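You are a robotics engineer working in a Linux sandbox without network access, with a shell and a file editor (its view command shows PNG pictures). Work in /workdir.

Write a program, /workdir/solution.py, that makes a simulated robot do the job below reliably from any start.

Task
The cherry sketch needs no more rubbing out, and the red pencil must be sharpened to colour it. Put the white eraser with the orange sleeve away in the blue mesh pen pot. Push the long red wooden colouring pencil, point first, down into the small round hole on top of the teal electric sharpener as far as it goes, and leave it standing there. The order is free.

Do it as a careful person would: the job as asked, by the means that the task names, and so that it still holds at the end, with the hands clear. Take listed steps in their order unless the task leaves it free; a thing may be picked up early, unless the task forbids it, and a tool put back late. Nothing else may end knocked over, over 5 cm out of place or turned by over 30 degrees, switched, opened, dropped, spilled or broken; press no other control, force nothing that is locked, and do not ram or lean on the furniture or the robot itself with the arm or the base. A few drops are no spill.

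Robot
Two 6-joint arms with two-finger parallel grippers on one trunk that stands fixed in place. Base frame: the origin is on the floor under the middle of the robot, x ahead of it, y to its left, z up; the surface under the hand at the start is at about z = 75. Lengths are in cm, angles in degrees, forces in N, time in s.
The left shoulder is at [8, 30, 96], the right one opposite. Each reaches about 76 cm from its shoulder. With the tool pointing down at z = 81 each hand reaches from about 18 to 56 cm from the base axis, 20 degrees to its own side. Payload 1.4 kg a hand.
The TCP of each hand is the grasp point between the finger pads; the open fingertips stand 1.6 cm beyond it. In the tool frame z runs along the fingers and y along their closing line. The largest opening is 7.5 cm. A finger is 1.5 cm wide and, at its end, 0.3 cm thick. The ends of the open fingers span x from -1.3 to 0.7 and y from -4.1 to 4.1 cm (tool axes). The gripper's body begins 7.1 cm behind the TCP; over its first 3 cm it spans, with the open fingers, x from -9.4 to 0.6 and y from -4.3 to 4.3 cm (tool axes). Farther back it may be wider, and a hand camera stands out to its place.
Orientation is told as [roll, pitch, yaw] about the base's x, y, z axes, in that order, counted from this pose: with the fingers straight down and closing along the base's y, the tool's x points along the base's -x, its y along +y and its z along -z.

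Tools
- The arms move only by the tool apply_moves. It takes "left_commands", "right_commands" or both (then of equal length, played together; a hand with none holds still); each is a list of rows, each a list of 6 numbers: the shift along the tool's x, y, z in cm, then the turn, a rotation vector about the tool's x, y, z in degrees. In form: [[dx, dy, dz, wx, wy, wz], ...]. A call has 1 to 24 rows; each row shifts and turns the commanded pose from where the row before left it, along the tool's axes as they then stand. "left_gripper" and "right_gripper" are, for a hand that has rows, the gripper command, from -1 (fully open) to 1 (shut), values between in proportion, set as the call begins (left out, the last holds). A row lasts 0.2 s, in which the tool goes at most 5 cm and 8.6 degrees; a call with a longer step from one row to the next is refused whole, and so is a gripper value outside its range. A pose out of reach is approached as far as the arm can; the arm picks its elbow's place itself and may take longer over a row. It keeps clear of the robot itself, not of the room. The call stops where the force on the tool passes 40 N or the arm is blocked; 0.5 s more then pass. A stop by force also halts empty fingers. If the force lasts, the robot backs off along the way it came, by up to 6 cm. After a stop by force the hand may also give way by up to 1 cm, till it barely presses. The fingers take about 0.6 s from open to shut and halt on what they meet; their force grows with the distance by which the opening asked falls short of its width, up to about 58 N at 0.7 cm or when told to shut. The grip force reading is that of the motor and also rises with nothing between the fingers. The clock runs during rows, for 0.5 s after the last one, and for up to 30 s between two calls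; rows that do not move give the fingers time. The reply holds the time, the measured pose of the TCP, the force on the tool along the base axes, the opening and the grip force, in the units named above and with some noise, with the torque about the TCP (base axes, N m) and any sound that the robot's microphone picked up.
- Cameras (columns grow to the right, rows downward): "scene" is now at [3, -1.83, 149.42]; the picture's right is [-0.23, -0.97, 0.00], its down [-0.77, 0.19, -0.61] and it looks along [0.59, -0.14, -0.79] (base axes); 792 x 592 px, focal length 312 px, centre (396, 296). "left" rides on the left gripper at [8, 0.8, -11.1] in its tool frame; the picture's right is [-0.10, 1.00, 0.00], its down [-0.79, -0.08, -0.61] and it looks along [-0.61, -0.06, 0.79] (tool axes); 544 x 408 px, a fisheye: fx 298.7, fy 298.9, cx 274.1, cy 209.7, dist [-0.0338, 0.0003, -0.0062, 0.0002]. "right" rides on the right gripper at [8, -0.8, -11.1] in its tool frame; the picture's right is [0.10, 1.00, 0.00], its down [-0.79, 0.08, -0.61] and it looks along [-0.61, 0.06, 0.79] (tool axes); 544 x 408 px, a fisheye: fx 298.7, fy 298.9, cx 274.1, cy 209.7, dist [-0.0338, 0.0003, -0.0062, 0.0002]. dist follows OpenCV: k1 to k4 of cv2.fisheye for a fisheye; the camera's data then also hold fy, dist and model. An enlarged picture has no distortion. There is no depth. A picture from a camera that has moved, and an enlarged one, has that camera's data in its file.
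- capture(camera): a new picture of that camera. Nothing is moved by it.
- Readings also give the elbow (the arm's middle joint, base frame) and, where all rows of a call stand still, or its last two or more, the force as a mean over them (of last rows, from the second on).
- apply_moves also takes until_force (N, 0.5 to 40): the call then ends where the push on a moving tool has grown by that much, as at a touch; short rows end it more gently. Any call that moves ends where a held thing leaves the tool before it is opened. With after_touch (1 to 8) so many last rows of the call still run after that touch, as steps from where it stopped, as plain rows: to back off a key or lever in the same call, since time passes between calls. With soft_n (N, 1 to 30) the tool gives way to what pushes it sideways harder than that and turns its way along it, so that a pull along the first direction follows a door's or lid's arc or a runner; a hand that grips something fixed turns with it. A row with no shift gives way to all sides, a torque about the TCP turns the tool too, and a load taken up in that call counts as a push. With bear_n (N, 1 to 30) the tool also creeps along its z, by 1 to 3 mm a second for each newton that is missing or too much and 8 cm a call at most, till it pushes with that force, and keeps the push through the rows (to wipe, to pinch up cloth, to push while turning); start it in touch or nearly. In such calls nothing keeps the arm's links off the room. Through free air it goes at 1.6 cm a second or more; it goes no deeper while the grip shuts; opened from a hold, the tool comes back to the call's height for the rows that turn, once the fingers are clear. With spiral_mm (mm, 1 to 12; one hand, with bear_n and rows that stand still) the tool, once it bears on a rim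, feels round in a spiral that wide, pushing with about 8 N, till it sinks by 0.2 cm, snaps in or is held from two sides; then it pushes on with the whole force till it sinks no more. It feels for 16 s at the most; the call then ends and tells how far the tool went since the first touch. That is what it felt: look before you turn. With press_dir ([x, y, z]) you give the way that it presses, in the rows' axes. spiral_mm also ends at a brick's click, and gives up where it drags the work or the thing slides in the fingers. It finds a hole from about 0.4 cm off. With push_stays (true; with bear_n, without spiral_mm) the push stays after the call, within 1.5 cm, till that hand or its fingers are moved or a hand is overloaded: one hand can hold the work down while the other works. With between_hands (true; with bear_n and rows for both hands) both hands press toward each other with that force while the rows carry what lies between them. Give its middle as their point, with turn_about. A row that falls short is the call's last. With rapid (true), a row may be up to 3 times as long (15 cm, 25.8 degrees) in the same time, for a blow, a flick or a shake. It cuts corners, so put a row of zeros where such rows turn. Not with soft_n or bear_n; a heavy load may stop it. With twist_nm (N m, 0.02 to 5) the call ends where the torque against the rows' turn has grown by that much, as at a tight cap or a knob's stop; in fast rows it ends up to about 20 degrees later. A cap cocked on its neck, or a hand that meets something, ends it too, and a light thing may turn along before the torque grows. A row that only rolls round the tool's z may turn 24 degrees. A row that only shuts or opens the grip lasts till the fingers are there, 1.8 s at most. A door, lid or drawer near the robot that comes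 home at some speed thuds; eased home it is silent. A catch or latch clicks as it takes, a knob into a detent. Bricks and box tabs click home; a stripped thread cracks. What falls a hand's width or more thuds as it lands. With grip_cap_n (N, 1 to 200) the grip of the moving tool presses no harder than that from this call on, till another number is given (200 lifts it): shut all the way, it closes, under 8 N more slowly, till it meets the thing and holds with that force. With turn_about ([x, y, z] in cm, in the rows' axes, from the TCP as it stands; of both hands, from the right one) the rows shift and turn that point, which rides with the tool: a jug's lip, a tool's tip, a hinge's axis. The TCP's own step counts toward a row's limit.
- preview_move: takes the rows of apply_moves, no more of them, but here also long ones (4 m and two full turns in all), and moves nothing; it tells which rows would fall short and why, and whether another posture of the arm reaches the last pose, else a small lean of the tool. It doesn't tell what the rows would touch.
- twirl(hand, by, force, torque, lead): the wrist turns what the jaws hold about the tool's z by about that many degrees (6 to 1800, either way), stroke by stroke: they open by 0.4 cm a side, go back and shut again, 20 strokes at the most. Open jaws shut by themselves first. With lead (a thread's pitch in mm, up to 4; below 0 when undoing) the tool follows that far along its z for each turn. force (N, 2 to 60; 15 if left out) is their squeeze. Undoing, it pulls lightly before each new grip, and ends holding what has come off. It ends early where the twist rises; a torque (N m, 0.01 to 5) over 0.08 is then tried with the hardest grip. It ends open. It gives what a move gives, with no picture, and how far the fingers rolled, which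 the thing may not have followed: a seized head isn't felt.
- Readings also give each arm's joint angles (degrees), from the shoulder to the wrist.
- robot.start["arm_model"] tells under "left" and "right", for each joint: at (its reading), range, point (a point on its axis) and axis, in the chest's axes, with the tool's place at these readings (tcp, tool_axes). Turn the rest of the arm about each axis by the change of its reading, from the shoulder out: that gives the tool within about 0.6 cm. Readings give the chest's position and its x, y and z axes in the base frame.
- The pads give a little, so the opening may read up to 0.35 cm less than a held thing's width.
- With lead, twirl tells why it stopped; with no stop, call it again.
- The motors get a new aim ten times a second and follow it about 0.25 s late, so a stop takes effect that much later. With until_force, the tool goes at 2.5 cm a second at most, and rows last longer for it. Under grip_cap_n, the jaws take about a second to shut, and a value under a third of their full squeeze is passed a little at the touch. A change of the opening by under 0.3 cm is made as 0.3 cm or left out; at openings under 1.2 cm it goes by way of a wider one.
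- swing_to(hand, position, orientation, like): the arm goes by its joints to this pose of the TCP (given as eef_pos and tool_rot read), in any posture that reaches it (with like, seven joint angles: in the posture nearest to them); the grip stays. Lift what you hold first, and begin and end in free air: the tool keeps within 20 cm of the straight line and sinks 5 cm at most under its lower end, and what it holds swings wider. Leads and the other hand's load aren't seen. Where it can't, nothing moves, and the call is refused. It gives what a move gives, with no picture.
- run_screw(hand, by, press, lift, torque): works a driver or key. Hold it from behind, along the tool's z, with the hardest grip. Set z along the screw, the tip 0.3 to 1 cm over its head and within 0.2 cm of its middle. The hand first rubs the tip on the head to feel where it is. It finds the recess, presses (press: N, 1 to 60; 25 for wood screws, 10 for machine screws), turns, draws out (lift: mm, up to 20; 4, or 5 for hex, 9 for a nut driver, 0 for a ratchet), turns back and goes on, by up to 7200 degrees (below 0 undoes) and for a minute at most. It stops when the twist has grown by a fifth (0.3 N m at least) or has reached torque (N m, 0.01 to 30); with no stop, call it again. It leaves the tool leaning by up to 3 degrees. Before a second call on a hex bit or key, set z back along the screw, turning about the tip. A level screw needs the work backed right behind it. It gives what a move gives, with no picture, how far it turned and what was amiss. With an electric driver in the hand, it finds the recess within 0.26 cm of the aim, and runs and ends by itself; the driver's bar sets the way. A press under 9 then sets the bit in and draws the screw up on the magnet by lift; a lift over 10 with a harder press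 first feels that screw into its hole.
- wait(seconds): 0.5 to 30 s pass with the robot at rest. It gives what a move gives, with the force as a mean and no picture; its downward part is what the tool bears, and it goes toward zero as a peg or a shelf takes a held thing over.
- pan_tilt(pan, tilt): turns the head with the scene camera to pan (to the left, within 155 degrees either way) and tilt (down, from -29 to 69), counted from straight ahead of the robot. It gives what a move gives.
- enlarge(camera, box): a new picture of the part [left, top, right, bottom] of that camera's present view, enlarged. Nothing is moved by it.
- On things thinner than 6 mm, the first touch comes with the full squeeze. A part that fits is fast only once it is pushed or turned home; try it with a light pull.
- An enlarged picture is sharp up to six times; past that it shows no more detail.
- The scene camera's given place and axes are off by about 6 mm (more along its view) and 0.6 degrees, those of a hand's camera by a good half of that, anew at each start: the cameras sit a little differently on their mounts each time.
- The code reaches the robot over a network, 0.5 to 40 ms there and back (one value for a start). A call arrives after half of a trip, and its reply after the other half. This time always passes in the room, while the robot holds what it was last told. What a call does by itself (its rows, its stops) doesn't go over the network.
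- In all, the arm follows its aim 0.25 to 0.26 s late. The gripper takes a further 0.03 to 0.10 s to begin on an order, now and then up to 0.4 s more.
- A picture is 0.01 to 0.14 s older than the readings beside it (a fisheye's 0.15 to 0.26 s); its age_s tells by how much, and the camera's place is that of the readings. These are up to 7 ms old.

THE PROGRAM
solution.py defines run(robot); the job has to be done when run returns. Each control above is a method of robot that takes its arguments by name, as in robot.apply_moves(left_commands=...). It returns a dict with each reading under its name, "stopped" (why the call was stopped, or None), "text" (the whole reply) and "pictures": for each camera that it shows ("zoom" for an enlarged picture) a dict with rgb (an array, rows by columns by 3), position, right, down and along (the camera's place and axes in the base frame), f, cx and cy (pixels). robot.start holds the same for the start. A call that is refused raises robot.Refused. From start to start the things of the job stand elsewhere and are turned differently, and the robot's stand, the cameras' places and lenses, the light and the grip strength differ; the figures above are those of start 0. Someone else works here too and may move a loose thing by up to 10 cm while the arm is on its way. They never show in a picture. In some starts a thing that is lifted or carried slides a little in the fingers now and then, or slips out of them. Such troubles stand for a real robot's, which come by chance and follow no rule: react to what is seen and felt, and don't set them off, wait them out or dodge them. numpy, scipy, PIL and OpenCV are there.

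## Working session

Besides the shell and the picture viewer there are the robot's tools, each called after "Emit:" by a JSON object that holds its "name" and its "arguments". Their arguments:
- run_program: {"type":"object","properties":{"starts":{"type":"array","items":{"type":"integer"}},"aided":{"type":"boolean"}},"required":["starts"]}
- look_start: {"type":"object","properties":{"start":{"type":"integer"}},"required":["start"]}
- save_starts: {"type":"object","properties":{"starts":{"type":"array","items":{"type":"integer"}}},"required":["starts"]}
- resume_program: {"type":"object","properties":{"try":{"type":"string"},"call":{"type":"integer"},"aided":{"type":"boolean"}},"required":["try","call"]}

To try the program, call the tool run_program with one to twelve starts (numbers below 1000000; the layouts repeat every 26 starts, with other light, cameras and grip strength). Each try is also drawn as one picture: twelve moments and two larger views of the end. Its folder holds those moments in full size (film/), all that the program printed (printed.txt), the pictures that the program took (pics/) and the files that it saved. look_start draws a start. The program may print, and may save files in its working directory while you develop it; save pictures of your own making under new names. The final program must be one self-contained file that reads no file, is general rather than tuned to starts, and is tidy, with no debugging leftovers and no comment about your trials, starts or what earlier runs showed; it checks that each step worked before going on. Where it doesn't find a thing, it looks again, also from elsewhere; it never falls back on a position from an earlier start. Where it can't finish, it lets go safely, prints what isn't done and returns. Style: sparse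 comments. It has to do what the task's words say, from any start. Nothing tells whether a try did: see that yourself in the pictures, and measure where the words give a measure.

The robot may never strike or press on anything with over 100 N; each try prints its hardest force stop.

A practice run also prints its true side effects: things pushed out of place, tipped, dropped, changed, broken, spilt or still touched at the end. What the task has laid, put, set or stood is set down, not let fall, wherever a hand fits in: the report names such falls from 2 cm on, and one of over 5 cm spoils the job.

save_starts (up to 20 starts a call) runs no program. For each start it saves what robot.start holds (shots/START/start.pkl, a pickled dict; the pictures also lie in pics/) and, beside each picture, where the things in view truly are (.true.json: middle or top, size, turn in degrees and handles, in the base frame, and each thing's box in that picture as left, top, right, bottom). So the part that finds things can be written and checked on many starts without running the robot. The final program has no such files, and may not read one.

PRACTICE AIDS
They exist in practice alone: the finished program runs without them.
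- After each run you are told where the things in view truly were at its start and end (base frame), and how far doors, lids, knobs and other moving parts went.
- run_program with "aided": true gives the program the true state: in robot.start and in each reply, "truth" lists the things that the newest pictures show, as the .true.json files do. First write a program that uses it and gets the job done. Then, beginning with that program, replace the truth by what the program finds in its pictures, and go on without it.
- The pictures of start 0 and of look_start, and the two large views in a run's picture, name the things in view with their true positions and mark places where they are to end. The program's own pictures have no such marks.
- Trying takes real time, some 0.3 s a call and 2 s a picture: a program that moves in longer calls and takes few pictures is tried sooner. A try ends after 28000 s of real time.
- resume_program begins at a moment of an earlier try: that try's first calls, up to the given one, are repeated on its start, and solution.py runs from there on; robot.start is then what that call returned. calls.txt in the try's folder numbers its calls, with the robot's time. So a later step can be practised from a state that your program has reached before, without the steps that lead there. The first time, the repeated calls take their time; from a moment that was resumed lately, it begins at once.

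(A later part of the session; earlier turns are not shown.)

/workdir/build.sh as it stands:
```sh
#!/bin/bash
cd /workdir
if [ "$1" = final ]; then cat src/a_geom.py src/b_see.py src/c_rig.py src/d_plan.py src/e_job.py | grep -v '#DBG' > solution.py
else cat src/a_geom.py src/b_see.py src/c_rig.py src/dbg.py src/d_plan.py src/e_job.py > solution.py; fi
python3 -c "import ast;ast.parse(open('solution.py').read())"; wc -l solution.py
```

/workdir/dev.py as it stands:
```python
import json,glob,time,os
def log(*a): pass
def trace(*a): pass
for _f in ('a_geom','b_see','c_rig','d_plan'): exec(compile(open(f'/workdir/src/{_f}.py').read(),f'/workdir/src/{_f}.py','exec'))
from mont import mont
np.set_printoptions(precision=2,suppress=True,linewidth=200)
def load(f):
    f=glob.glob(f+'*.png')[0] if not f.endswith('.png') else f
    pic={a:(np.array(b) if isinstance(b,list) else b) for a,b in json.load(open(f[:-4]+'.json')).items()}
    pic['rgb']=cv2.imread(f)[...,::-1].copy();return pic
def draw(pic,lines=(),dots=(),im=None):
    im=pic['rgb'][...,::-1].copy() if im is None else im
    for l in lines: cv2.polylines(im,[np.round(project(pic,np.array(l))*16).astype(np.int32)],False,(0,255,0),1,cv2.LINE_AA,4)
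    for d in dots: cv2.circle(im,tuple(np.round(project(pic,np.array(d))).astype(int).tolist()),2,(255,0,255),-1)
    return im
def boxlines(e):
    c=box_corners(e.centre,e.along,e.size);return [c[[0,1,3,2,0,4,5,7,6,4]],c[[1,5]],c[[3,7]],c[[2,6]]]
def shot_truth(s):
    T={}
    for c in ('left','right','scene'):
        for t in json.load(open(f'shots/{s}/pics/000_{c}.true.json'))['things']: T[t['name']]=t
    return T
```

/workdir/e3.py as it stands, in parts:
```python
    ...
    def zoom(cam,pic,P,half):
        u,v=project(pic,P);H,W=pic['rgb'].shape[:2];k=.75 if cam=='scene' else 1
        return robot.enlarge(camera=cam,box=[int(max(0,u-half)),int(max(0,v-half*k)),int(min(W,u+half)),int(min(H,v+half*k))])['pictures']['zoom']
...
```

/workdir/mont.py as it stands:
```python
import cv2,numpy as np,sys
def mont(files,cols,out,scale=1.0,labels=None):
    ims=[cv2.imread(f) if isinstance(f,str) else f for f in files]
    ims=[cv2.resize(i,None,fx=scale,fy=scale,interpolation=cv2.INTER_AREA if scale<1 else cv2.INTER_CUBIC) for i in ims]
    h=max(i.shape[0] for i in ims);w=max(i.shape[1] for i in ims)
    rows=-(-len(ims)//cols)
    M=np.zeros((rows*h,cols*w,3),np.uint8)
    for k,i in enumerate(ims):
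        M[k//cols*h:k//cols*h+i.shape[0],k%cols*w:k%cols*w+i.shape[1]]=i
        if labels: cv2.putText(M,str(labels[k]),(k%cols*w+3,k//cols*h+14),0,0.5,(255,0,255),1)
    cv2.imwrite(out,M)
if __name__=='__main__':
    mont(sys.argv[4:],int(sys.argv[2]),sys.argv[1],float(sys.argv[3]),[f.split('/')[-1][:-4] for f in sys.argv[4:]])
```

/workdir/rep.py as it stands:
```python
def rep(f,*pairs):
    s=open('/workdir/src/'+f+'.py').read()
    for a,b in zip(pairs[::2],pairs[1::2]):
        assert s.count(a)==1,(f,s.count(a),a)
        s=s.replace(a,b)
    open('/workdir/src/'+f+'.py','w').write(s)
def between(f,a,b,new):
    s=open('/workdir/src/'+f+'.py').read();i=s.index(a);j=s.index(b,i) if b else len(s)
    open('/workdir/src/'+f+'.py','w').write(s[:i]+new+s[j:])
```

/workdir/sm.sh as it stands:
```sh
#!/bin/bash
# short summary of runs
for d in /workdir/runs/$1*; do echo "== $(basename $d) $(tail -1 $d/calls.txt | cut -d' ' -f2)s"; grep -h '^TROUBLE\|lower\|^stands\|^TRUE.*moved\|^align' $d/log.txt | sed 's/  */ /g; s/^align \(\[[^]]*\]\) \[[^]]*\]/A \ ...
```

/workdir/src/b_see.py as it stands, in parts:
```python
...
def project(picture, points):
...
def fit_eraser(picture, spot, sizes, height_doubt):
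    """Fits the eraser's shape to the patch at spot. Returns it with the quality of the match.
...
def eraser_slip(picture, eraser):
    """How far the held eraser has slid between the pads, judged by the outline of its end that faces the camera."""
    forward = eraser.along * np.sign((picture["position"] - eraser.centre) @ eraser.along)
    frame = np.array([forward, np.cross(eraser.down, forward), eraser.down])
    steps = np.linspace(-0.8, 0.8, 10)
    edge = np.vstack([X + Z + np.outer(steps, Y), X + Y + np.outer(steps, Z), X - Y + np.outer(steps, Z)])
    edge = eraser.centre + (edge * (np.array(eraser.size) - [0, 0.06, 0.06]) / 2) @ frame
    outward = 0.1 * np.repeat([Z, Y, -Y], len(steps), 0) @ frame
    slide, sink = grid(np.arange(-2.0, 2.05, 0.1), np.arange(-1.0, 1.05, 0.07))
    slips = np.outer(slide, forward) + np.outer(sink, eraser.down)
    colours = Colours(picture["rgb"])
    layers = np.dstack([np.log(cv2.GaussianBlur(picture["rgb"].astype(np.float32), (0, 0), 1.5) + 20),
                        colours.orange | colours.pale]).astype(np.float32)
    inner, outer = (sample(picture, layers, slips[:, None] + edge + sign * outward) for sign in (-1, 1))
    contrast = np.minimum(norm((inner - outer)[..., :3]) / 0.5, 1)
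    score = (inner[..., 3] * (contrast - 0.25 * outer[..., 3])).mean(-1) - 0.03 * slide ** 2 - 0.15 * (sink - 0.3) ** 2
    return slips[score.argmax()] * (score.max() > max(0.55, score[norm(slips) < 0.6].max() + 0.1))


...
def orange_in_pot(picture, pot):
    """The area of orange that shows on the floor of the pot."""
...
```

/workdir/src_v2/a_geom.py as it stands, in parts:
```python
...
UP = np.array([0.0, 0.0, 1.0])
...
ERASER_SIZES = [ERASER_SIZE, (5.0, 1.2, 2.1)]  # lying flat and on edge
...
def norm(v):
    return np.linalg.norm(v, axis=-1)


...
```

```bash
cd /workdir && python3 - <<'E'
from rep import *
rep('b_see','(np.array(eraser.size) - [0, 0.06, 0.06]) / 2','(np.array(eraser.size) / 2 - 0.1)')
E
sed -n '/^def fit_eraser/,/^def cord_in/p' src/b_see.py; ./build.sh; cat > t53.py <<'E'
# scene-camera regression: eraser and pencil over saved starts are checked in runs; here only the zooms of earlier runs
from dev import *
import re
from multiprocessing import Pool
def vec(s): return np.array([float(v) for v in re.findall(r'-?\d+\.?\d*',s)])
def one(d):
    L=open(d+'/log.txt').read().split('\n'); out=[]
    Z=[load(f) for f in sorted(glob.glob(d+'/pics/*zoom.png'))[:7]]; Z=[z for z in Z if z['position'][2]>130]
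    for l in L[:20]:
        if l.startswith('  eraser?'):
            spot=vec(l.split(']')[0]); c=vec(l.split(']')[1]); q=float(l.split()[-1]); yaw=float(l.split('@')[1].split()[0])
            z=min(Z,key=lambda z:norm(project(z,spot)-np.array(z['rgb'].shape[1::-1])/2))
            e,q2=fit_eraser(z,spot,ERASER_SIZES,0.3); y2=np.degrees(np.arctan2(e.along[1],e.along[0]))
            if (q>0.68)!=(q2>0.68) or q>0.68 and (norm(e.centre-c)>0.4 or abs((y2-yaw+180)%360-180)>6 or q2<0.8) or 0.55<q2<0.68: print(d,c,yaw,q,'->',e.centre,'%.0f %.2f'%(y2,q2),flush=True)
            out.append((q,q2))
    return out
if __name__=='__main__':
    o=np.array(sum(Pool(2).map(one,[d for d in sorted(glob.glob('runs/02[1236]_*')+glob.glob('runs/03*')) if os.path.exists(d+'/log.txt')]),[]))
    g=o[:,0]>0.68; print(o[g].mean(0),o[g].min(0),o[~g].max(0),g.sum(),(~g).sum())
E
OMP_NUM_THREADS=1 OPENBLAS_NUM_THREADS=1 python3 t53.py
```

```text
def fit_eraser(picture, spot, sizes, height_doubt):
    """Fits the eraser's shape to the patch at spot. Returns it with the quality of the match.

    The sleeve's top may mirror a lamp and look white, or be so bright that it looks yellow.
    """
    density = pixels_per_cm(picture, spot)
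    shrink = min(1.0, 20 / density)
    rgb = cv2.resize(picture["rgb"], None, fx=shrink, fy=shrink, interpolation=cv2.INTER_AREA)
    picture = dict(picture, **{k: picture[k] * shrink for k in ("f", "fy", "cx", "cy") if k in picture})
    density *= shrink
    reach = int(5.5 * density)
    origin = project(picture, spot).round() - reach
    shape = (2 * reach + 1,) * 2
    colours = Colours(cv2.warpAffine(rgb, np.float32([[1, 0, -origin[0]], [0, 1, -origin[1]]]), shape))
    lettered = closed(colours.orange, 0.5 * density) & (colours.orange | ~colours.red)
    patches = cv2.connectedComponents(opened(lettered, 0.25 * density).astype(np.uint8))[1]
    middle = slice(reach - int(1.2 * density), reach + int(1.2 * density))
    orange = (np.isin(patches, patches[middle, middle]) & (patches > 0)).astype(np.float32)
    known = 1 - cv2.dilate(opened(colours.dark, 0.3 * density).astype(np.float32), disc(3))
    pale = colours.pale * (1 - orange) * known
    other = known * (1 - orange) - pale
    orange *= known
    mirror, burnt = pale * (colours.brightness > 0.6), other * colours.burnt
    moves = axes(UP, spot - picture["position"]).T

    def place(k, size):
        return spot + UP * (size[2] - ERASER_SIZE[2]) / 2 + k[:3] @ moves, heading(k[3])

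    def match(k, size):
        sleeve, along = place(k, size)
        corners = box_corners(sleeve, along, (SLEEVE_LENGTH, *size[1:]))
        bare = box_corners(sleeve + along * size[0] / 2, along, (size[0] - SLEEVE_LENGTH, *size[1:]))
        wider = box_corners(sleeve + along * (size[0] - SLEEVE_LENGTH) / 2, along, np.add(size, 0.6))
        pitch = turn(moves[1], k[4])
        cover, top, end, halo = (outline(picture, sleeve + (solid - sleeve) @ pitch, origin, shape)
                                 for solid in (corners, corners[1::2], bare, wider))
        halo -= np.maximum(cover, end)
        if (picture["position"] - sleeve) @ along > SLEEVE_LENGTH / 2:
            cover *= 1 - end
        else:
            end *= 1 - cover
        hit, glare = np.vdot(cover, orange), np.vdot(top, mirror)
        right = hit + 0.5 * (glare + np.vdot(end, pale))
        wrong = orange.sum() - hit + np.vdot(cover + 0.5 * end, other) - 0.9 * np.vdot(top * cover, burnt)
        wrong += 0.5 * (np.vdot(cover + halo, pale) - glare)
        unlikely = ((sleeve[2] - DESK - size[2] / 2) ** 2 + (k[4] / 12) ** 2) / height_doubt ** 2
        return right / (right + wrong + 1) - 0.02 * unlikely

    slant = norm(spot - picture["position"]) / (picture["position"] - spot)[2]
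    starts = [(np.array([0, 0, -rise * slant, yaw, 0]), size)
              for rise in (0, min(height_doubt, 1.2)) for size in sizes for yaw in np.arange(0, 360, 20.0)]
    starts = sorted(starts, key=lambda start: -match(*start))[:30]
    fits = [(*climb(lambda k: match(k, size), k, (0.4, 0.4, 0.8, 8, 4), 1), size) for k, size in starts]
    fits = [(*climb(lambda k: match(k, size), k, (0.2, 0.2, 0.6, 4, 4), 4), size)
            for k, _, size in sorted(fits, key=lambda f: -f[1])[:4]]
    k, quality, size = max(fits, key=lambda f: f[1] + 0.03 * (f[2] == ERASER_SIZE))
    sleeve, along = place(k, size)
    return Bar(sleeve + along * (size[0] - SLEEVE_LENGTH) / 2, along, size), quality


def eraser_slip(picture, eraser):
    """How far the held eraser has slid between the pads, judged by the outline of its end that faces the camera."""
    forward = eraser.along * np.sign((picture["position"] - eraser.centre) @ eraser.along)
    frame = np.array([forward, np.cross(eraser.down, forward), eraser.down])
    steps = np.linspace(-0.8, 0.8, 10)
    edge = np.vstack([X + Z + np.outer(steps, Y), X + Y + np.outer(steps, Z), X - Y + np.outer(steps, Z)])
    edge = eraser.centre + (edge * (np.array(eraser.size) / 2 - 0.1)) @ frame
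    outward = 0.1 * np.repeat([Z, Y, -Y], len(steps), 0) @ frame
    slide, sink = grid(np.arange(-2.0, 2.05, 0.1), np.arange(-1.0, 1.05, 0.07))
    slips = np.outer(slide, forward) + np.outer(sink, eraser.down)
    colours = Colours(picture["rgb"])
    layers = np.dstack([np.log(cv2.GaussianBlur(picture["rgb"].astype(np.float32), (0, 0), 1.5) + 20),
                        colours.orange | colours.pale]).astype(np.float32)
    inner, outer = (sample(picture, layers, slips[:, None] + edge + sign * outward) for sign in (-1, 1))
    contrast = np.minimum(norm((inner - outer)[..., :3]) / 0.5, 1)
    score = (inner[..., 3] * (contrast - 0.25 * outer[..., 3])).mean(-1) - 0.03 * slide ** 2 - 0.15 * (sink - 0.3) ** 2
    return slips[score.argmax()] * (score.max() > max(0.55, score[norm(slips) < 0.6].max() + 0.1))


def cord_in(plan):
1754 solution.py
[0.92 0.92] [0.82 0.82] [0.49 0.49] 52 23
```

```bash
cd /workdir && cat > t54.py <<'E'
from dev import *
import re
def vec(s): return np.array([float(v) for v in re.findall(r'-?\d+\.?\d*',s)])
res=[]
for d in sorted(glob.glob('runs/02[1236]_*')+glob.glob('runs/03*')):
    if not os.path.exists(d+'/log.txt'): continue
    L=[l for l in open(d+'/log.txt') if l.startswith('orange in pot [')]
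    Z=[load(f) for f in sorted(glob.glob(d+'/pics/*zoom.png')) if json.load(open(f[:-4]+'.json'))['position'][2]>130]
    seen=vec(L[0].split(']')[0]); last=vec(L[-1].split(']')[0])
    for pot,zs,old in ((seen,Z,L[0]),(last,Z[::-1],L[-1])):
        z=[z for z in zs if z['f']>1200 and norm(project(z,pot-5*UP)-np.array(z['rgb'].shape[1::-1])/2)<60][0]
        res.append((float(old.split()[-1]),orange_in_pot(z,pot)))
o=np.array(res);print(o[o[:,0]<1].max(0),o[o[:,0]>=1].min(0),np.sort(o[o[:,0]>=1][:,1])[:8],len(o))
E
python3 t54.py
```

```text
[0. 0.] [3.91 0.  ] [0.   0.   4.4  4.59 4.66 4.81 4.85 4.96] 104
```

Emit:
{"name": "run_program", "arguments": {"starts": [5005,5035,5087,5036,5057,5083,5010,5062,5023,5049], "aided": true}}

```text
start 5005: the program ran to its end; ended at 246 s after 147 calls; force stops 0; side effects: none; picture: runs/033_start5005/film.png
truly, at the start (base frame, cm): eraser middle [68.0, -4.3, 75.6], turned 173.0 degrees; pen pot middle [62.6, -38.6, 79.9], turned -38.0 degrees; blunt colouring pencil middle [53.4, 3.0, 75.4], turned -90.0 degrees; sharpener's mouth top [46.4, 23.7, 83.0], turned -148.0 degrees; electric pencil sharpener middle [47.3, 22.2, 80.9], turned -148.0 degrees; shavings tray middle [45.7, 24.8, 77.7], turned -148.0 degrees; felt pen cap middle [71.1, -20.1, 75.6], turned -3.0 degrees; wine felt pen cap middle [72.5, -20.3, 75.6], turned 87.0 degrees; felt pen cap middle [73.9, -20.2, 75.6], turned -3.0 degrees; felt pen middle [71.4, -14.4, 75.6], turned -3.0 degrees; felt pen cap middle [75.2, -20.1, 75.6], turned -3.0 degrees; wine felt pen middle [72.8, -14.5, 75.6], turned 87.0 degrees; felt pen cap middle [76.8, -20.3, 75.6], turned -3.0 degrees; felt pen middle [74.2, -14.4, 75.6], turned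 -3.0 degrees; lime felt pen cap middle [78.1, -20.4, 75.6], turned -4.0 degrees; pencil sketch of cherries middle [78.5, 23.5, 75.0], its own corners [[67.5, 30.1, 75.0], [68.5, 15.4, 75.0], [89.5, 16.9, 75.0], [88.5, 31.6, 75.0]], 100% lying open
truly, at the end (base frame, cm): eraser middle [62.8, -38.6, 76.0], turned 169.0 degrees; pen pot middle [62.6, -38.6, 79.9], turned -38.0 degrees; blunt colouring pencil middle [46.9, 23.6, 91.6], turned -37.0 degrees; sharpener's mouth top [46.4, 23.7, 83.0], turned -148.0 degrees; shavings tray middle [45.7, 24.9, 77.7], turned -148.0 degrees; electric pencil sharpener middle [47.3, 22.2, 80.9], turned -148.0 degrees
truly, parts that move: left table drawer slides from 0 (shut) to 320 (open) mm: 0 at the start, 0 to 0 on the way, 0 at the end
Starting over: the pencil may have been moved
Done.

start 5035: the program ran to its end; ended at 396 s after 237 calls; force stops 0; side effects: none; picture: runs/033_start5035/film.png
truly, at the start (base frame, cm): eraser middle [65.4, -9.1, 75.6], turned 92.0 degrees; pen pot middle [53.7, -21.7, 79.9], turned 128.0 degrees; blunt colouring pencil middle [53.4, -2.0, 75.4], turned -90.0 degrees; sharpener's mouth top [56.5, 18.1, 83.0], turned -173.0 degrees; shavings tray middle [56.3, 19.4, 77.7], turned -173.0 degrees; electric pencil sharpener middle [56.7, 16.3, 80.9], turned -173.0 degrees; felt pen cap middle [71.1, -25.1, 75.6], turned -3.0 degrees; wine felt pen cap middle [72.5, -25.3, 75.6], turned 87.0 degrees; felt pen middle [71.4, -19.4, 75.6], turned -3.0 degrees; felt pen cap middle [73.9, -25.2, 75.6], turned -3.0 degrees; wine felt pen middle [72.8, -19.5, 75.6], turned 87.0 degrees; felt pen cap middle [75.2, -25.1, 75.6], turned -3.0 degrees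; felt pen middle [74.2, -19.4, 75.6], turned -3.0 degrees; felt pen cap middle [76.8, -25.3, 75.6], turned -3.0 degrees; felt pen middle [75.6, -19.4, 75.6], turned -3.0 degrees; lime felt pen cap middle [78.1, -25.4, 75.6], turned -4.0 degrees
truly, at the end (base frame, cm): eraser middle [54.1, -21.5, 76.0], turned -173.0 degrees; pen pot middle [53.3, -21.5, 79.9], turned 127.0 degrees; blunt colouring pencil middle [56.1, 17.7, 91.6], turned -108.0 degrees; sharpener's mouth top [56.6, 18.1, 83.0], turned -173.0 degrees; electric pencil sharpener middle [56.8, 16.3, 80.9], turned -173.0 degrees
truly, parts that move: left table drawer slides from 0 (shut) to 320 (open) mm: 0 at the start, 0 to 0 on the way, 0 at the end
Starting over: the eraser may have been moved
Starting over: the eraser cannot go into the pot as it is held
Starting over: the eraser may have been moved
Starting over: the pencil may have been moved
Done.

start 5087: the program ran to its end; ended at 385 s after 231 calls; force stops 0; side effects: none; picture: runs/033_start5087/film.png
truly, at the start (base frame, cm): eraser middle [65.4, -9.1, 75.6], turned 92.0 degrees; pen pot middle [53.7, -21.7, 79.9], turned 128.0 degrees; blunt colouring pencil middle [53.4, -2.0, 75.4], turned -90.0 degrees; sharpener's mouth top [56.5, 18.1, 83.0], turned -173.0 degrees; shavings tray middle [56.3, 19.4, 77.7], turned -173.0 degrees; electric pencil sharpener middle [56.7, 16.3, 80.9], turned -173.0 degrees; felt pen cap middle [71.1, -25.1, 75.6], turned -3.0 degrees; wine felt pen cap middle [72.5, -25.3, 75.6], turned 87.0 degrees; felt pen middle [71.4, -19.4, 75.6], turned -3.0 degrees; felt pen cap middle [73.9, -25.2, 75.6], turned -3.0 degrees; wine felt pen middle [72.8, -19.5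, 75.6], turned 87.0 degrees; felt pen cap middle [75.2, -25.1, 75.6], turned -3.0 degrees; felt pen middle [74.2, -19.4, 75.6], turned -3.0 degrees; felt pen cap middle [76.8, -25.3, 75.6], turned -3.0 degrees; felt pen middle [75.6, -19.4, 75.6], turned -3.0 degrees; lime felt pen cap middle [78.1, -25.4, 75.6], turned -4.0 degrees
truly, at the end (base frame, cm): eraser middle [52.8, -21.5, 76.0], turned -171.0 degrees; pen pot middle [53.6, -21.7, 79.9], turned 128.0 degrees; blunt colouring pencil middle [56.3, 17.6, 91.6], turned -52.0 degrees; sharpener's mouth top [56.5, 18.1, 83.0], turned -173.0 degrees; electric pencil sharpener middle [56.7, 16.3, 80.9], turned -173.0 degrees
truly, parts that move: left table drawer slides from 0 (shut) to 320 (open) mm: 0 at the start, 0 to 0 on the way, 0 at the end
Starting over: the eraser may have been moved
Starting over: the eraser cannot go into the pot as it is held
Starting over: the eraser may have been moved
Starting over: the pencil may have been moved
Done.

start 5036: the program ran to its end; ended at 268 s after 180 calls; force stops 0; side effects: none; picture: runs/033_start5036/film.png
truly, at the start (base frame, cm): eraser middle [51.4, -9.1, 75.6], turned -57.0 degrees; pen pot middle [50.9, -22.2, 79.9], turned -122.0 degrees; blunt colouring pencil middle [48.4, 3.0, 75.4], turned -90.0 degrees; sharpener's mouth top [49.7, 13.2, 83.0], turned 52.0 degrees; electric pencil sharpener middle [48.3, 14.3, 80.9], turned 52.0 degrees; shavings tray middle [50.8, 12.4, 77.7], turned 52.0 degrees; felt pen cap middle [66.1, -20.1, 75.6], turned -3.0 degrees; wine felt pen cap middle [67.5, -20.3, 75.6], turned 87.0 degrees; felt pen cap middle [68.9, -20.2, 75.6], turned -3.0 degrees; felt pen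 middle [66.4, -14.4, 75.6], turned -3.0 degrees; felt pen cap middle [70.2, -20.1, 75.6], turned -3.0 degrees; wine felt pen middle [67.8, -14.5, 75.6], turned 87.0 degrees; felt pen cap middle [71.8, -20.3, 75.6], turned -3.0 degrees; felt pen middle [69.2, -14.4, 75.6], turned -3.0 degrees; lime felt pen cap middle [73.1, -20.4, 75.6], turned -4.0 degrees; pencil sketch of cherries middle [73.5, 23.5, 75.0], its own corners [[62.5, 30.1, 75.0], [63.5, 15.4, 75.0], [84.5, 16.9, 75.0], [83.5, 31.6, 75.0]], 100% lying open
truly, at the end (base frame, cm): eraser middle [51.0, -22.0, 76.0], turned -157.0 degrees; pen pot middle [50.8, -23.1, 79.9], turned -128.0 degrees; blunt colouring pencil middle [50.6, 14.4, 91.6], turned -57.0 degrees; sharpener's mouth top [51.1, 14.2, 83.0], turned 61.0 degrees; electric pencil sharpener middle [49.5, 15.0, 80.9], turned 61.0 degrees; felt pen cap middle [66.1, -20.1, 75.6], turned -3.0 degrees; wine felt pen cap middle [67.5, -20.3, 75.6], turned 87.0 degrees; right table drawer middle [58.7, -70.0, 65.5], slid to 0.0 (shut 0.0, open 32.0); felt pen cap middle [68.9, -20.2, 75.6], turned -3.0 degrees; begun strawberry drawing middle [77.1, -37.6, 75.0], its own corners [[67.0, -22.5, 75.0], [66.3, -52.1, 75.0], [87.2, -52.7, 75.0], [88.0, -23.0, 75.0]], 100% lying open; felt pen cap middle [70.2, -20.1, 75.6], turned -3.0 degrees
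truly, parts that move: right table drawer slides from 0 (shut) to 320 (open) mm: 0 at the start, 0 to 0 on the way, 0 at the end; left table drawer slides from 0 (shut) to 320 (open) mm: 0 at the start, 0 to 0 on the way, 0 at the end
Starting over: the pencil may have been moved
Starting over: the right hand has lost what it held
Done.

start 5057: the program ran to its end; ended at 237 s after 142 calls; force stops 0; side effects: none; picture: runs/033_start5057/film.png
truly, at the start (base frame, cm): eraser middle [68.0, -4.3, 75.6], turned 173.0 degrees; pen pot middle [62.6, -38.6, 79.9], turned -38.0 degrees; blunt colouring pencil middle [53.4, 3.0, 75.4], turned -90.0 degrees; sharpener's mouth top [46.4, 23.7, 83.0], turned -148.0 degrees; electric pencil sharpener middle [47.3, 22.2, 80.9], turned -148.0 degrees; shavings tray middle [45.7, 24.8, 77.7], turned -148.0 degrees; felt pen cap middle [71.1, -20.1, 75.6], turned -3.0 degrees; wine felt pen cap middle [72.5, -20.3, 75.6], turned 87.0 degrees; felt pen cap middle [73.9, -20.2, 75.6], turned -3.0 degrees; felt pen middle [71.4, -14.4, 75.6], turned -3.0 degrees; felt pen cap middle [75.2, -20.1, 75.6], turned -3.0 degrees; wine felt pen middle [72.8, -14.5, 75.6], turned 87.0 degrees; felt pen cap middle [76.8, -20.3, 75.6], turned -3.0 degrees; felt pen middle [74.2, -14.4, 75.6], turned -3.0 degrees; lime felt pen cap middle [78.1, -20.4, 75.6], turned -4.0 degrees; pencil sketch of cherries middle [78.5, 23.5, 75.0], its own corners [[67.5, 30.1, 75.0], [68.5, 15.4, 75.0], [89.5, 16.9, 75.0], [88.5, 31.6, 75.0]], 100% lying open
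truly, at the end (base frame, cm): eraser middle [61.7, -38.5, 76.0], turned 166.0 degrees; pen pot middle [62.6, -38.6, 79.9], turned -38.0 degrees; blunt colouring pencil middle [46.8, 23.2, 91.6], turned -38.0 degrees; sharpener's mouth top [46.4, 23.7, 83.0], turned -148.0 degrees; shavings tray middle [45.7, 24.8, 77.7], turned -148.0 degrees; electric pencil sharpener middle [47.3, 22.2, 80.9], turned -148.0 degrees
truly, parts that move: left table drawer slides from 0 (shut) to 320 (open) mm: 0 at the start, 0 to 0 on the way, 0 at the end
Done.

start 5083: the program ran to its end; ended at 235 s after 144 calls; force stops 0; side effects: none; picture: runs/033_start5083/film.png
truly, at the start (base frame, cm): eraser middle [68.0, -4.3, 75.6], turned 173.0 degrees; pen pot middle [62.6, -38.6, 79.9], turned -38.0 degrees; blunt colouring pencil middle [53.4, 3.0, 75.4], turned -90.0 degrees; sharpener's mouth top [46.4, 23.7, 83.0], turned -148.0 degrees; electric pencil sharpener middle [47.3, 22.2, 80.9], turned -148.0 degrees; shavings tray middle [45.7, 24.8, 77.7], turned -148.0 degrees; felt pen cap middle [71.1, -20.1, 75.6], turned -3.0 degrees; wine felt pen cap middle [72.5, -20.3, 75.6], turned 87.0 degrees; felt pen cap middle [73.9, -20.2, 75.6], turned -3.0 degrees; felt pen middle [71.4, -14.4, 75.6], turned -3.0 degrees; felt pen cap middle [75.2, -20.1, 75.6], turned -3.0 degrees; wine felt pen middle [72.8, -14.5, 75.6], turned 87.0 degrees; felt pen cap middle [76.8, -20.3, 75.6], turned -3.0 degrees; felt pen middle [74.2, -14.4, 75.6], turned -3.0 degrees; lime felt pen cap middle [78.1, -20.4, 75.6], turned -4.0 degrees; felt pen middle [75.6, -14.4, 75.6], turned -3.0 degrees
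truly, at the end (base frame, cm): eraser middle [61.9, -38.5, 76.0], turned 170.0 degrees; pen pot middle [62.6, -38.6, 79.9], turned -38.0 degrees; blunt colouring pencil middle [46.0, 23.3, 91.6], turned -42.0 degrees; sharpener's mouth top [46.4, 23.8, 83.0], turned -149.0 degrees; shavings tray middle [45.7, 24.9, 77.7], turned -149.0 degrees; electric pencil sharpener middle [47.3, 22.2, 80.9], turned -149.0 degrees
truly, parts that move: left table drawer slides from 0 (shut) to 320 (open) mm: 0 at the start, 0 to 0 on the way, 0 at the end
Done.

start 5010: the program ran to its end; ended at 197 s after 128 calls; force stops 0; side effects: none; picture: runs/033_start5010/film.png
truly, at the start (base frame, cm): eraser middle [51.4, -9.1, 75.6], turned -57.0 degrees; pen pot middle [50.9, -22.2, 79.9], turned -122.0 degrees; blunt colouring pencil middle [48.4, 3.0, 75.4], turned -90.0 degrees; sharpener's mouth top [49.7, 13.2, 83.0], turned 52.0 degrees; electric pencil sharpener middle [48.3, 14.3, 80.9], turned 52.0 degrees; shavings tray middle [50.8, 12.4, 77.7], turned 52.0 degrees; felt pen cap middle [66.1, -20.1, 75.6], turned -3.0 degrees; wine felt pen cap middle [67.5, -20.3, 75.6], turned 87.0 degrees; felt pen cap middle [68.9, -20.2, 75.6], turned -3.0 degrees; felt pen middle [66.4, -14.4, 75.6], turned -3.0 degrees; felt pen cap middle [70.2, -20.1, 75.6], turned -3.0 degrees; wine felt pen middle [67.8, -14.5, 75.6], turned 87.0 degrees; felt pen cap middle [71.8, -20.3, 75.6], turned -3.0 degrees; felt pen middle [69.2, -14.4, 75.6], turned -3.0 degrees; lime felt pen cap middle [73.1, -20.4, 75.6], turned -4.0 degrees; pencil sketch of cherries middle [73.5, 23.5, 75.0], its own corners [[62.5, 30.1, 75.0], [63.5, 15.4, 75.0],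 [84.5, 16.9, 75.0], [83.5, 31.6, 75.0]], 100% lying open
truly, at the end (base frame, cm): eraser middle [50.4, -22.5, 76.0], turned -13.0 degrees; pen pot middle [50.9, -22.2, 79.9], turned -122.0 degrees; blunt colouring pencil middle [49.3, 13.6, 91.6], turned -60.0 degrees; sharpener's mouth top [49.7, 13.2, 83.0], turned 53.0 degrees; electric pencil sharpener middle [48.3, 14.3, 80.9], turned 53.0 degrees; felt pen cap middle [66.1, -20.1, 75.6], turned -3.0 degrees; wine felt pen cap middle [67.5, -20.3, 75.6], turned 87.0 degrees; right table drawer middle [58.7, -70.0, 65.5], slid to 0.0 (shut 0.0, open 32.0); felt pen cap middle [68.9, -20.2, 75.6], turned -3.0 degrees
truly, parts that move: right table drawer slides from 0 (shut) to 320 (open) mm: 0 at the start, 0 to 0 on the way, 0 at the end; left table drawer slides from 0 (shut) to 320 (open) mm: 0 at the start, 0 to 0 on the way, 0 at the end
Done.

start 5062: the program ran to its end; ended at 206 s after 136 calls; force stops 0; side effects: none; picture: runs/033_start5062/film.png
truly, at the start (base frame, cm): eraser middle [51.4, -9.1, 75.6], turned -57.0 degrees; pen pot middle [50.9, -22.2, 79.9], turned -122.0 degrees; blunt colouring pencil middle [48.4, 3.0, 75.4], turned -90.0 degrees; sharpener's mouth top [49.7, 13.2, 83.0], turned 52.0 degrees; electric pencil sharpener middle [48.3, 14.3, 80.9], turned 52.0 degrees; shavings tray middle [50.8, 12.4, 77.7], turned 52.0 degrees; felt pen cap middle [66.1, -20.1, 75.6], turned -3.0 degrees; wine felt pen cap middle [67.5, -20.3, 75.6], turned 87.0 degrees; felt pen cap middle [68.9, -20.2, 75.6], turned -3.0 degrees; felt pen middle [66.4, -14.4, 75.6], turned -3.0 degrees; felt pen cap middle [70.2, -20.1, 75.6], turned -3.0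 degrees; wine felt pen middle [67.8, -14.5, 75.6], turned 87.0 degrees; felt pen cap middle [71.8, -20.3, 75.6], turned -3.0 degrees; felt pen middle [69.2, -14.4, 75.6], turned -3.0 degrees; lime felt pen cap middle [73.1, -20.4, 75.6], turned -4.0 degrees; pencil sketch of cherries middle [73.5, 23.5, 75.0], its own corners [[62.5, 30.1, 75.0], [63.5, 15.4, 75.0], [84.5, 16.9, 75.0], [83.5, 31.6, 75.0]], 100% lying open
truly, at the end (base frame, cm): eraser middle [51.2, -21.6, 76.0], turned -2.0 degrees; pen pot middle [50.9, -22.2, 79.9], turned -122.0 degrees; blunt colouring pencil middle [49.4, 13.5, 91.6], turned -58.0 degrees; sharpener's mouth top [49.8, 13.1, 83.0], turned 52.0 degrees; electric pencil sharpener middle [48.4, 14.3, 80.9], turned 52.0 degrees; felt pen cap middle [66.1, -20.1, 75.6], turned -3.0 degrees; wine felt pen cap middle [67.5, -20.3, 75.6], turned 87.0 degrees; right table drawer middle [58.7, -70.0, 65.5], slid to 0.0 (shut 0.0, open 32.0); felt pen cap middle [68.9, -20.2, 75.6], turned -3.0 degrees
truly, parts that move: right table drawer slides from 0 (shut) to 320 (open) mm: 0 at the start, 0 to 0 on the way, 0 at the end; left table drawer slides from 0 (shut) to 320 (open) mm: 0 at the start, 0 to 0 on the way, 0 at the end
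Starting over: the pencil may have been moved
Done.

start 5023: the program ran to its end; ended at 184 s after 112 calls; force stops 0; side effects: none; picture: runs/033_start5023/film.png
truly, at the start (base frame, cm): eraser middle [65.4, -24.6, 75.6], turned 130.0 degrees; pen pot middle [50.4, -19.9, 79.9], turned 169.0 degrees; blunt colouring pencil middle [53.4, -2.0, 75.4], turned -90.0 degrees; sharpener's mouth top [49.5, 17.2, 83.0], turned -94.0 degrees; shavings tray middle [48.2, 17.3, 77.7], turned -94.0 degrees; electric pencil sharpener middle [51.3, 17.1, 80.9], turned -94.0 degrees; felt pen cap middle [71.1, -25.1, 75.6], turned -3.0 degrees; wine felt pen cap middle [72.5, -25.3, 75.6], turned 87.0 degrees; felt pen middle [71.4, -19.4, 75.6], turned -3.0 degrees; felt pen cap middle [73.9, -25.2, 75.6], turned -3.0 degrees; wine felt pen middle [72.8, -19.5, 75.6], turned 87.0 degrees; felt pen cap middle [75.2, -25.1, 75.6], turned -3.0 degrees; felt pen middle [74.2, -19.4, 75.6], turned -3.0 degrees; felt pen cap middle [76.8, -25.3, 75.6], turned -3.0 degrees; felt pen middle [75.6, -19.4, 75.6], turned -3.0 degrees; lime felt pen cap middle [78.1, -25.4, 75.6], turned -4.0 degrees
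truly, at the end (base frame, cm): eraser middle [49.9, -20.0, 76.0], turned -173.0 degrees; pen pot middle [50.4, -19.9, 79.9], turned 169.0 degrees; blunt colouring pencil middle [49.9, 16.8, 91.6], turned -52.0 degrees; sharpener's mouth top [49.5, 17.2, 83.0], turned -94.0 degrees; pencil shaving middle [47.4, 19.2, 76.4], turned -94.0 degrees; electric pencil sharpener middle [51.3, 17.1, 80.9], turned -94.0 degrees; shavings tray middle [48.2, 17.3, 77.7], turned -94.0 degrees; felt pen cap middle [71.1, -25.1, 75.6], turned -3.0 degrees
truly, parts that move: left table drawer slides from 0 (shut) to 320 (open) mm: 0 at the start, 0 to 0 on the way, 0 at the end
Done.

start 5049: the program ran to its end; ended at 191 s after 110 calls; force stops 0; side effects: none; picture: runs/033_start5049/film.png
truly, at the start (base frame, cm): eraser middle [65.4, -24.6, 75.6], turned 130.0 degrees; pen pot middle [50.4, -19.9, 79.9], turned 169.0 degrees; blunt colouring pencil middle [53.4, -2.0, 75.4], turned -90.0 degrees; sharpener's mouth top [49.5, 17.2, 83.0], turned -94.0 degrees; shavings tray middle [48.2, 17.3, 77.7], turned -94.0 degrees; electric pencil sharpener middle [51.3, 17.1, 80.9], turned -94.0 degrees; felt pen cap middle [71.1, -25.1, 75.6], turned -3.0 degrees; wine felt pen cap middle [72.5, -25.3, 75.6], turned 87.0 degrees; felt pen middle [71.4, -19.4, 75.6], turned -3.0 degrees; felt pen cap middle [73.9, -25.2, 75.6], turned -3.0 degrees; wine felt pen middle [72.8, -19.5, 75.6], turned 87.0 degrees; felt pen cap middle [75.2, -25.1, 75.6], turned -3.0 degrees; felt pen middle [74.2, -19.4, 75.6], turned -3.0 degrees; felt pen cap middle [76.8, -25.3, 75.6], turned -3.0 degrees; felt pen middle [75.6, -19.4, 75.6], turned -3.0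 degrees; lime felt pen cap middle [78.1, -25.4, 75.6], turned -4.0 degrees
truly, at the end (base frame, cm): eraser middle [49.4, -19.9, 76.0], turned -178.0 degrees; pen pot middle [50.4, -19.9, 79.9], turned 169.0 degrees; blunt colouring pencil middle [49.2, 17.7, 91.6], turned -51.0 degrees; sharpener's mouth top [49.5, 17.2, 83.0], turned -94.0 degrees; pencil shaving middle [47.4, 19.2, 76.4], turned -94.0 degrees; electric pencil sharpener middle [51.3, 17.1, 80.9], turned -94.0 degrees; shavings tray middle [48.2, 17.3, 77.7], turned -94.0 degrees; felt pen cap middle [71.1, -25.1, 75.6], turned -3.0 degrees; wine felt pen cap middle [72.5, -25.3, 75.6], turned 87.0 degrees
truly, parts that move: left table drawer slides from 0 (shut) to 320 (open) mm: 0 at the start, 0 to 0 on the way, 0 at the end
Done.
```

```bash
cd /workdir && ls && ./sm.sh 033 400 | head -80
```

```text
build.sh
core0.py
dev.py
e1.py
e2.py
e3.py
eraser_cases.pkl
ho.py
hs.py
inject_test.py
kin.py
lg.sh
m.png
mont.py
mv.sh
ov.py
p1.py
p2.py
pics
pot_cases.pkl
reach.py
rep.py
runs
shots
sm.sh
solution.py
src
src_before_glare
src_v2
start0
t1.py
t10.py
t11.py
t12.py
t13.py
t14.py
t15.py
t16.py
t17.py
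t18.py
t19.py
t2.py
t20.py
t21.py
t22.py
t3.py
t30.py
t31.py
t32.py
t33.py
t34.py
t35.py
t36.py
t37.py
t38.py
t39.py
t4.py
t40.py
t41.py
t42.py
t43.py
t44.py
t45.py
t46.py
t47.py
t48.py
t49.py
t5.py
t50.py
t51.py
t52.py
t53.py
t54.py
t6.py
t7.py
t8.py
t9.py
tab.py
tips.py
unused.py
v
== 033_start5005 245.7s
 off 1.00; off -0.08; off 0.39;TRUE eraser [68.30 -3.80 75.80] 13 moved 0.6 83.10;TRUE eraser [62.80 -38.60 76.00] 0 moved 7.4 100.20;TROUBLE the pencil may have been moved; off 0.70; off 0.03;A [0.27 1.63 3.91] 2.67;A [-0.02 0.20 0.88] 0.67; off 1.50;TRUE blunt co [46.90 23.60 91.60] 175 moved 0.3 228.30;stands [1.14 -0.23 13.19] -0.06;

== 033_start5010 197.1s
 off 0.59;TRUE eraser [51.70 -8.90 75.80] 8 moved 0.4 51.60;TRUE eraser [50.40 -22.50 76.00] 0 moved 6.1 73.00; off 1.22; off 0.00;TRUE blunt co [48.50 3.50 75.40] 90 moved 0.5 116.60;A [-1.48 1.42 2.40] 7.13;A [0.01 0.41 0.96] 0.70;A [-0.04 -0.08 0.97] 0.73; off 1.54;stands [-0.99 0.89 13.02] -0.21;

== 033_start5023 184.1s
 off 0.34; off 0.27;TRUE eraser [65.60 -24.60 75.90] 17 moved 0.4 56.90;TRUE eraser [49.90 -20.00 76.00] 0 moved 6.3 74.20; off 0.34;TRUE blunt co [53.70 -2.30 75.40] 90 moved 0.4 108.00;A [0.56 0.79 3.17] 5.25;A [0.06 -0.01 0.94] 0.32; off 1.58;stands [0.87 -1.09 13.24] 0.01;

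== 033_start5035 396.0s
TROUBLE the eraser may have been moved; off -2.13; off 0.01;TRUE eraser [65.60 -9.50 75.60] 0 moved 0.4 107.70;TROUBLE the eraser cannot go into the pot as it is held; off -1.21;TRUE eraser [52.60 5.50 75.60] 0 moved 0.3 126.50;TROUBLE the eraser may have been moved; off -1.72; off -0.02; off 0.40;TRUE eraser [52.60 5.00 75.90] 19 moved 0.6 232.80;TRUE pen pot [53.50 -21.40 79.90] 0 moved 0.4 254.

== 033_start5036 267.7s
 off 0.48;TRUE eraser [51.60 -8.60 75.60] 3 moved 0.5 60.10;TRUE eraser [51.00 -21.10 76.00] 0 moved 7.2 78.80;TROUBLE the pencil may have been moved; off 1.22; off 0.00;TRUE blunt co [48.50 3.60 75.40] 90 moved 0.6 133.00;TROUBLE the right hand has lost what it held;TRUE electric [48.60 14.30 80.90] 0 moved 0.3 164.30;TRUE electric [49.10 14.70 80.90] 0 moved 0.5 167.00;TRUE electric [49.50 15.00

== 033_start5049 191.1s
 off 0.39;TRUE eraser [65.70 -24.50 75.60] 0 moved 0.3 53.80; off 0.09;TRUE eraser [65.80 -24.50 75.90] 17 moved 0.3 56.30;TRUE eraser [49.40 -19.90 76.00] 0 moved 6.2 74.00; off 0.31;TRUE blunt co [53.80 -2.50 75.50] 91 moved 0.6 104.90;A [0.21 0.92 3.24] 5.00;A [0.00 0.09 0.81] 0.35; off 1.47;TRUE blunt co [49.20 17.70 91.60] 175 moved 1.2 173.80;stands [-0.74 1.22 13.25] 0.03;

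== 033_start5057 237.4s
 off 1.00; off -0.05; off 0.46;TRUE eraser [68.10 -4.10 75.90] 14 moved 0.4 80.20;TRUE eraser [61.70 -38.50 76.00] 0 moved 7.5 103.10; off 0.71; off 0.02;TRUE blunt co [53.50 3.50 75.40] 90 moved 0.5 146.90;A [-0.31 0.99 3.78] 3.32;A [0.06 0.32 0.96] 0.69;A [0.01 -0.07 0.98] 0.59; off 1.50;TRUE blunt co [46.80 23.20 91.60] 174 moved 0.6 219.80;stands [0.80 -1.32 13.33] 0.12;

== 033_start5062 205.5s
 off 0.53;TRUE eraser [51.70 -9.00 75.70] 5 moved 0.3 54.00;TRUE eraser [51.20 -21.60 76.00] 0 moved 5.7 74.40;TROUBLE the pencil may have been moved; off 1.20; off 0.01;TRUE blunt co [48.50 3.30 75.40] 90 moved 0.3 127.80;A [-1.85 1.35 2.42] 6.78;A [0.08 0.38 0.72] 0.96;A [-0.09 -0.01 1.04] 0.88;TRUE electric [48.60 14.10 81.20] 4 moved 0.3 178.40;TRUE electric [48.30 14.30 80.90] 0 moved 0.5 179

== 033_start5083 234.6s
 off 0.98; off 0.06; off 0.42;TRUE eraser [68.10 -3.90 75.90] 14 moved 0.4 79.80;TRUE eraser [61.90 -38.50 76.00] 0 moved 7.0 103.00; off 0.72; off 0.00;TRUE blunt co [53.50 3.40 75.40] 90 moved 0.4 143.50;A [0.61 0.81 3.72] 2.39;A [0.04 0.37 0.85] 2.81;A [-0.06 -0.12 1.04] 0.62; off 1.51;TRUE electric [47.60 22.30 81.00] 3 moved 0.3 214.40;TRUE electric [47.30 22.20 80.90] 0 moved 0.3 217.00;TRUE

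== 033_start5087 385.3s
TROUBLE the eraser may have been moved; off -2.31; off -0.08;TRUE eraser [65.80 -9.90 75.60] 1 moved 0.9 109.40;TROUBLE the eraser cannot go into the pot as it is held; off -0.79;TRUE eraser [50.10 5.40 75.60] 0 moved 0.3 128.00;TROUBLE the eraser may have been moved; off -1.69; off -0.05;TRUE eraser [52.90 -21.50 76.00] 0 moved 6.3 246.00;TROUBLE the pencil may have been moved; off -1.05; off -0.
```

```bash
cd /workdir && cat lg.sh mv.sh sm.sh build.sh && ./lg.sh 033_start5036 0 400 | cut -c1-220 | head -150
```

```text
#!/bin/bash
# lg.sh run [from to] : log without moves
grep -n -v '^     mv\|^search\|^front\|^orange\|^scene stands None' /workdir/runs/$1/log.txt | sed 's/  */ /g' | cut -c1-190 | sed -n "${2:-1},${3:-40}p"
#!/bin/bash
sed -n "$2,$3p" /workdir/runs/$1/log.txt | sed "s/  */ /g; s/\['stops so far: [0-9]*'\]//" | cut -c1-${4:-170}
#!/bin/bash
# short summary of runs
for d in /workdir/runs/$1*; do echo "== $(basename $d) $(tail -1 $d/calls.txt | cut -d' ' -f2)s"; grep -h '^TROUBLE\|lower\|^stands\|^TRUE.*moved\|^align' $d/log.txt | sed 's/  */ /g; s/^align \(\[[^]]*\]\) \[[^]]*\]/A \1/; s/ lower: off/ off/; s/^\(TRUE.*moved [0-9.]* [0-9.]*\).*/\1/' | cut -c1-100 | tr '\n' ';' | cut -c1-${2:-900}; echo; done
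#!/bin/bash
cd /workdir
if [ "$1" = final ]; then cat src/a_geom.py src/b_see.py src/c_rig.py src/d_plan.py src/e_job.py | grep -v '#DBG' > solution.py
else cat src/a_geom.py src/b_see.py src/c_rig.py src/dbg.py src/d_plan.py src/e_job.py > solution.py; fi
python3 -c "import ast;ast.parse(open('solution.py').read())"; wc -l solution.pysed: -e expression #1, char 6: invalid usage of line address 0
```

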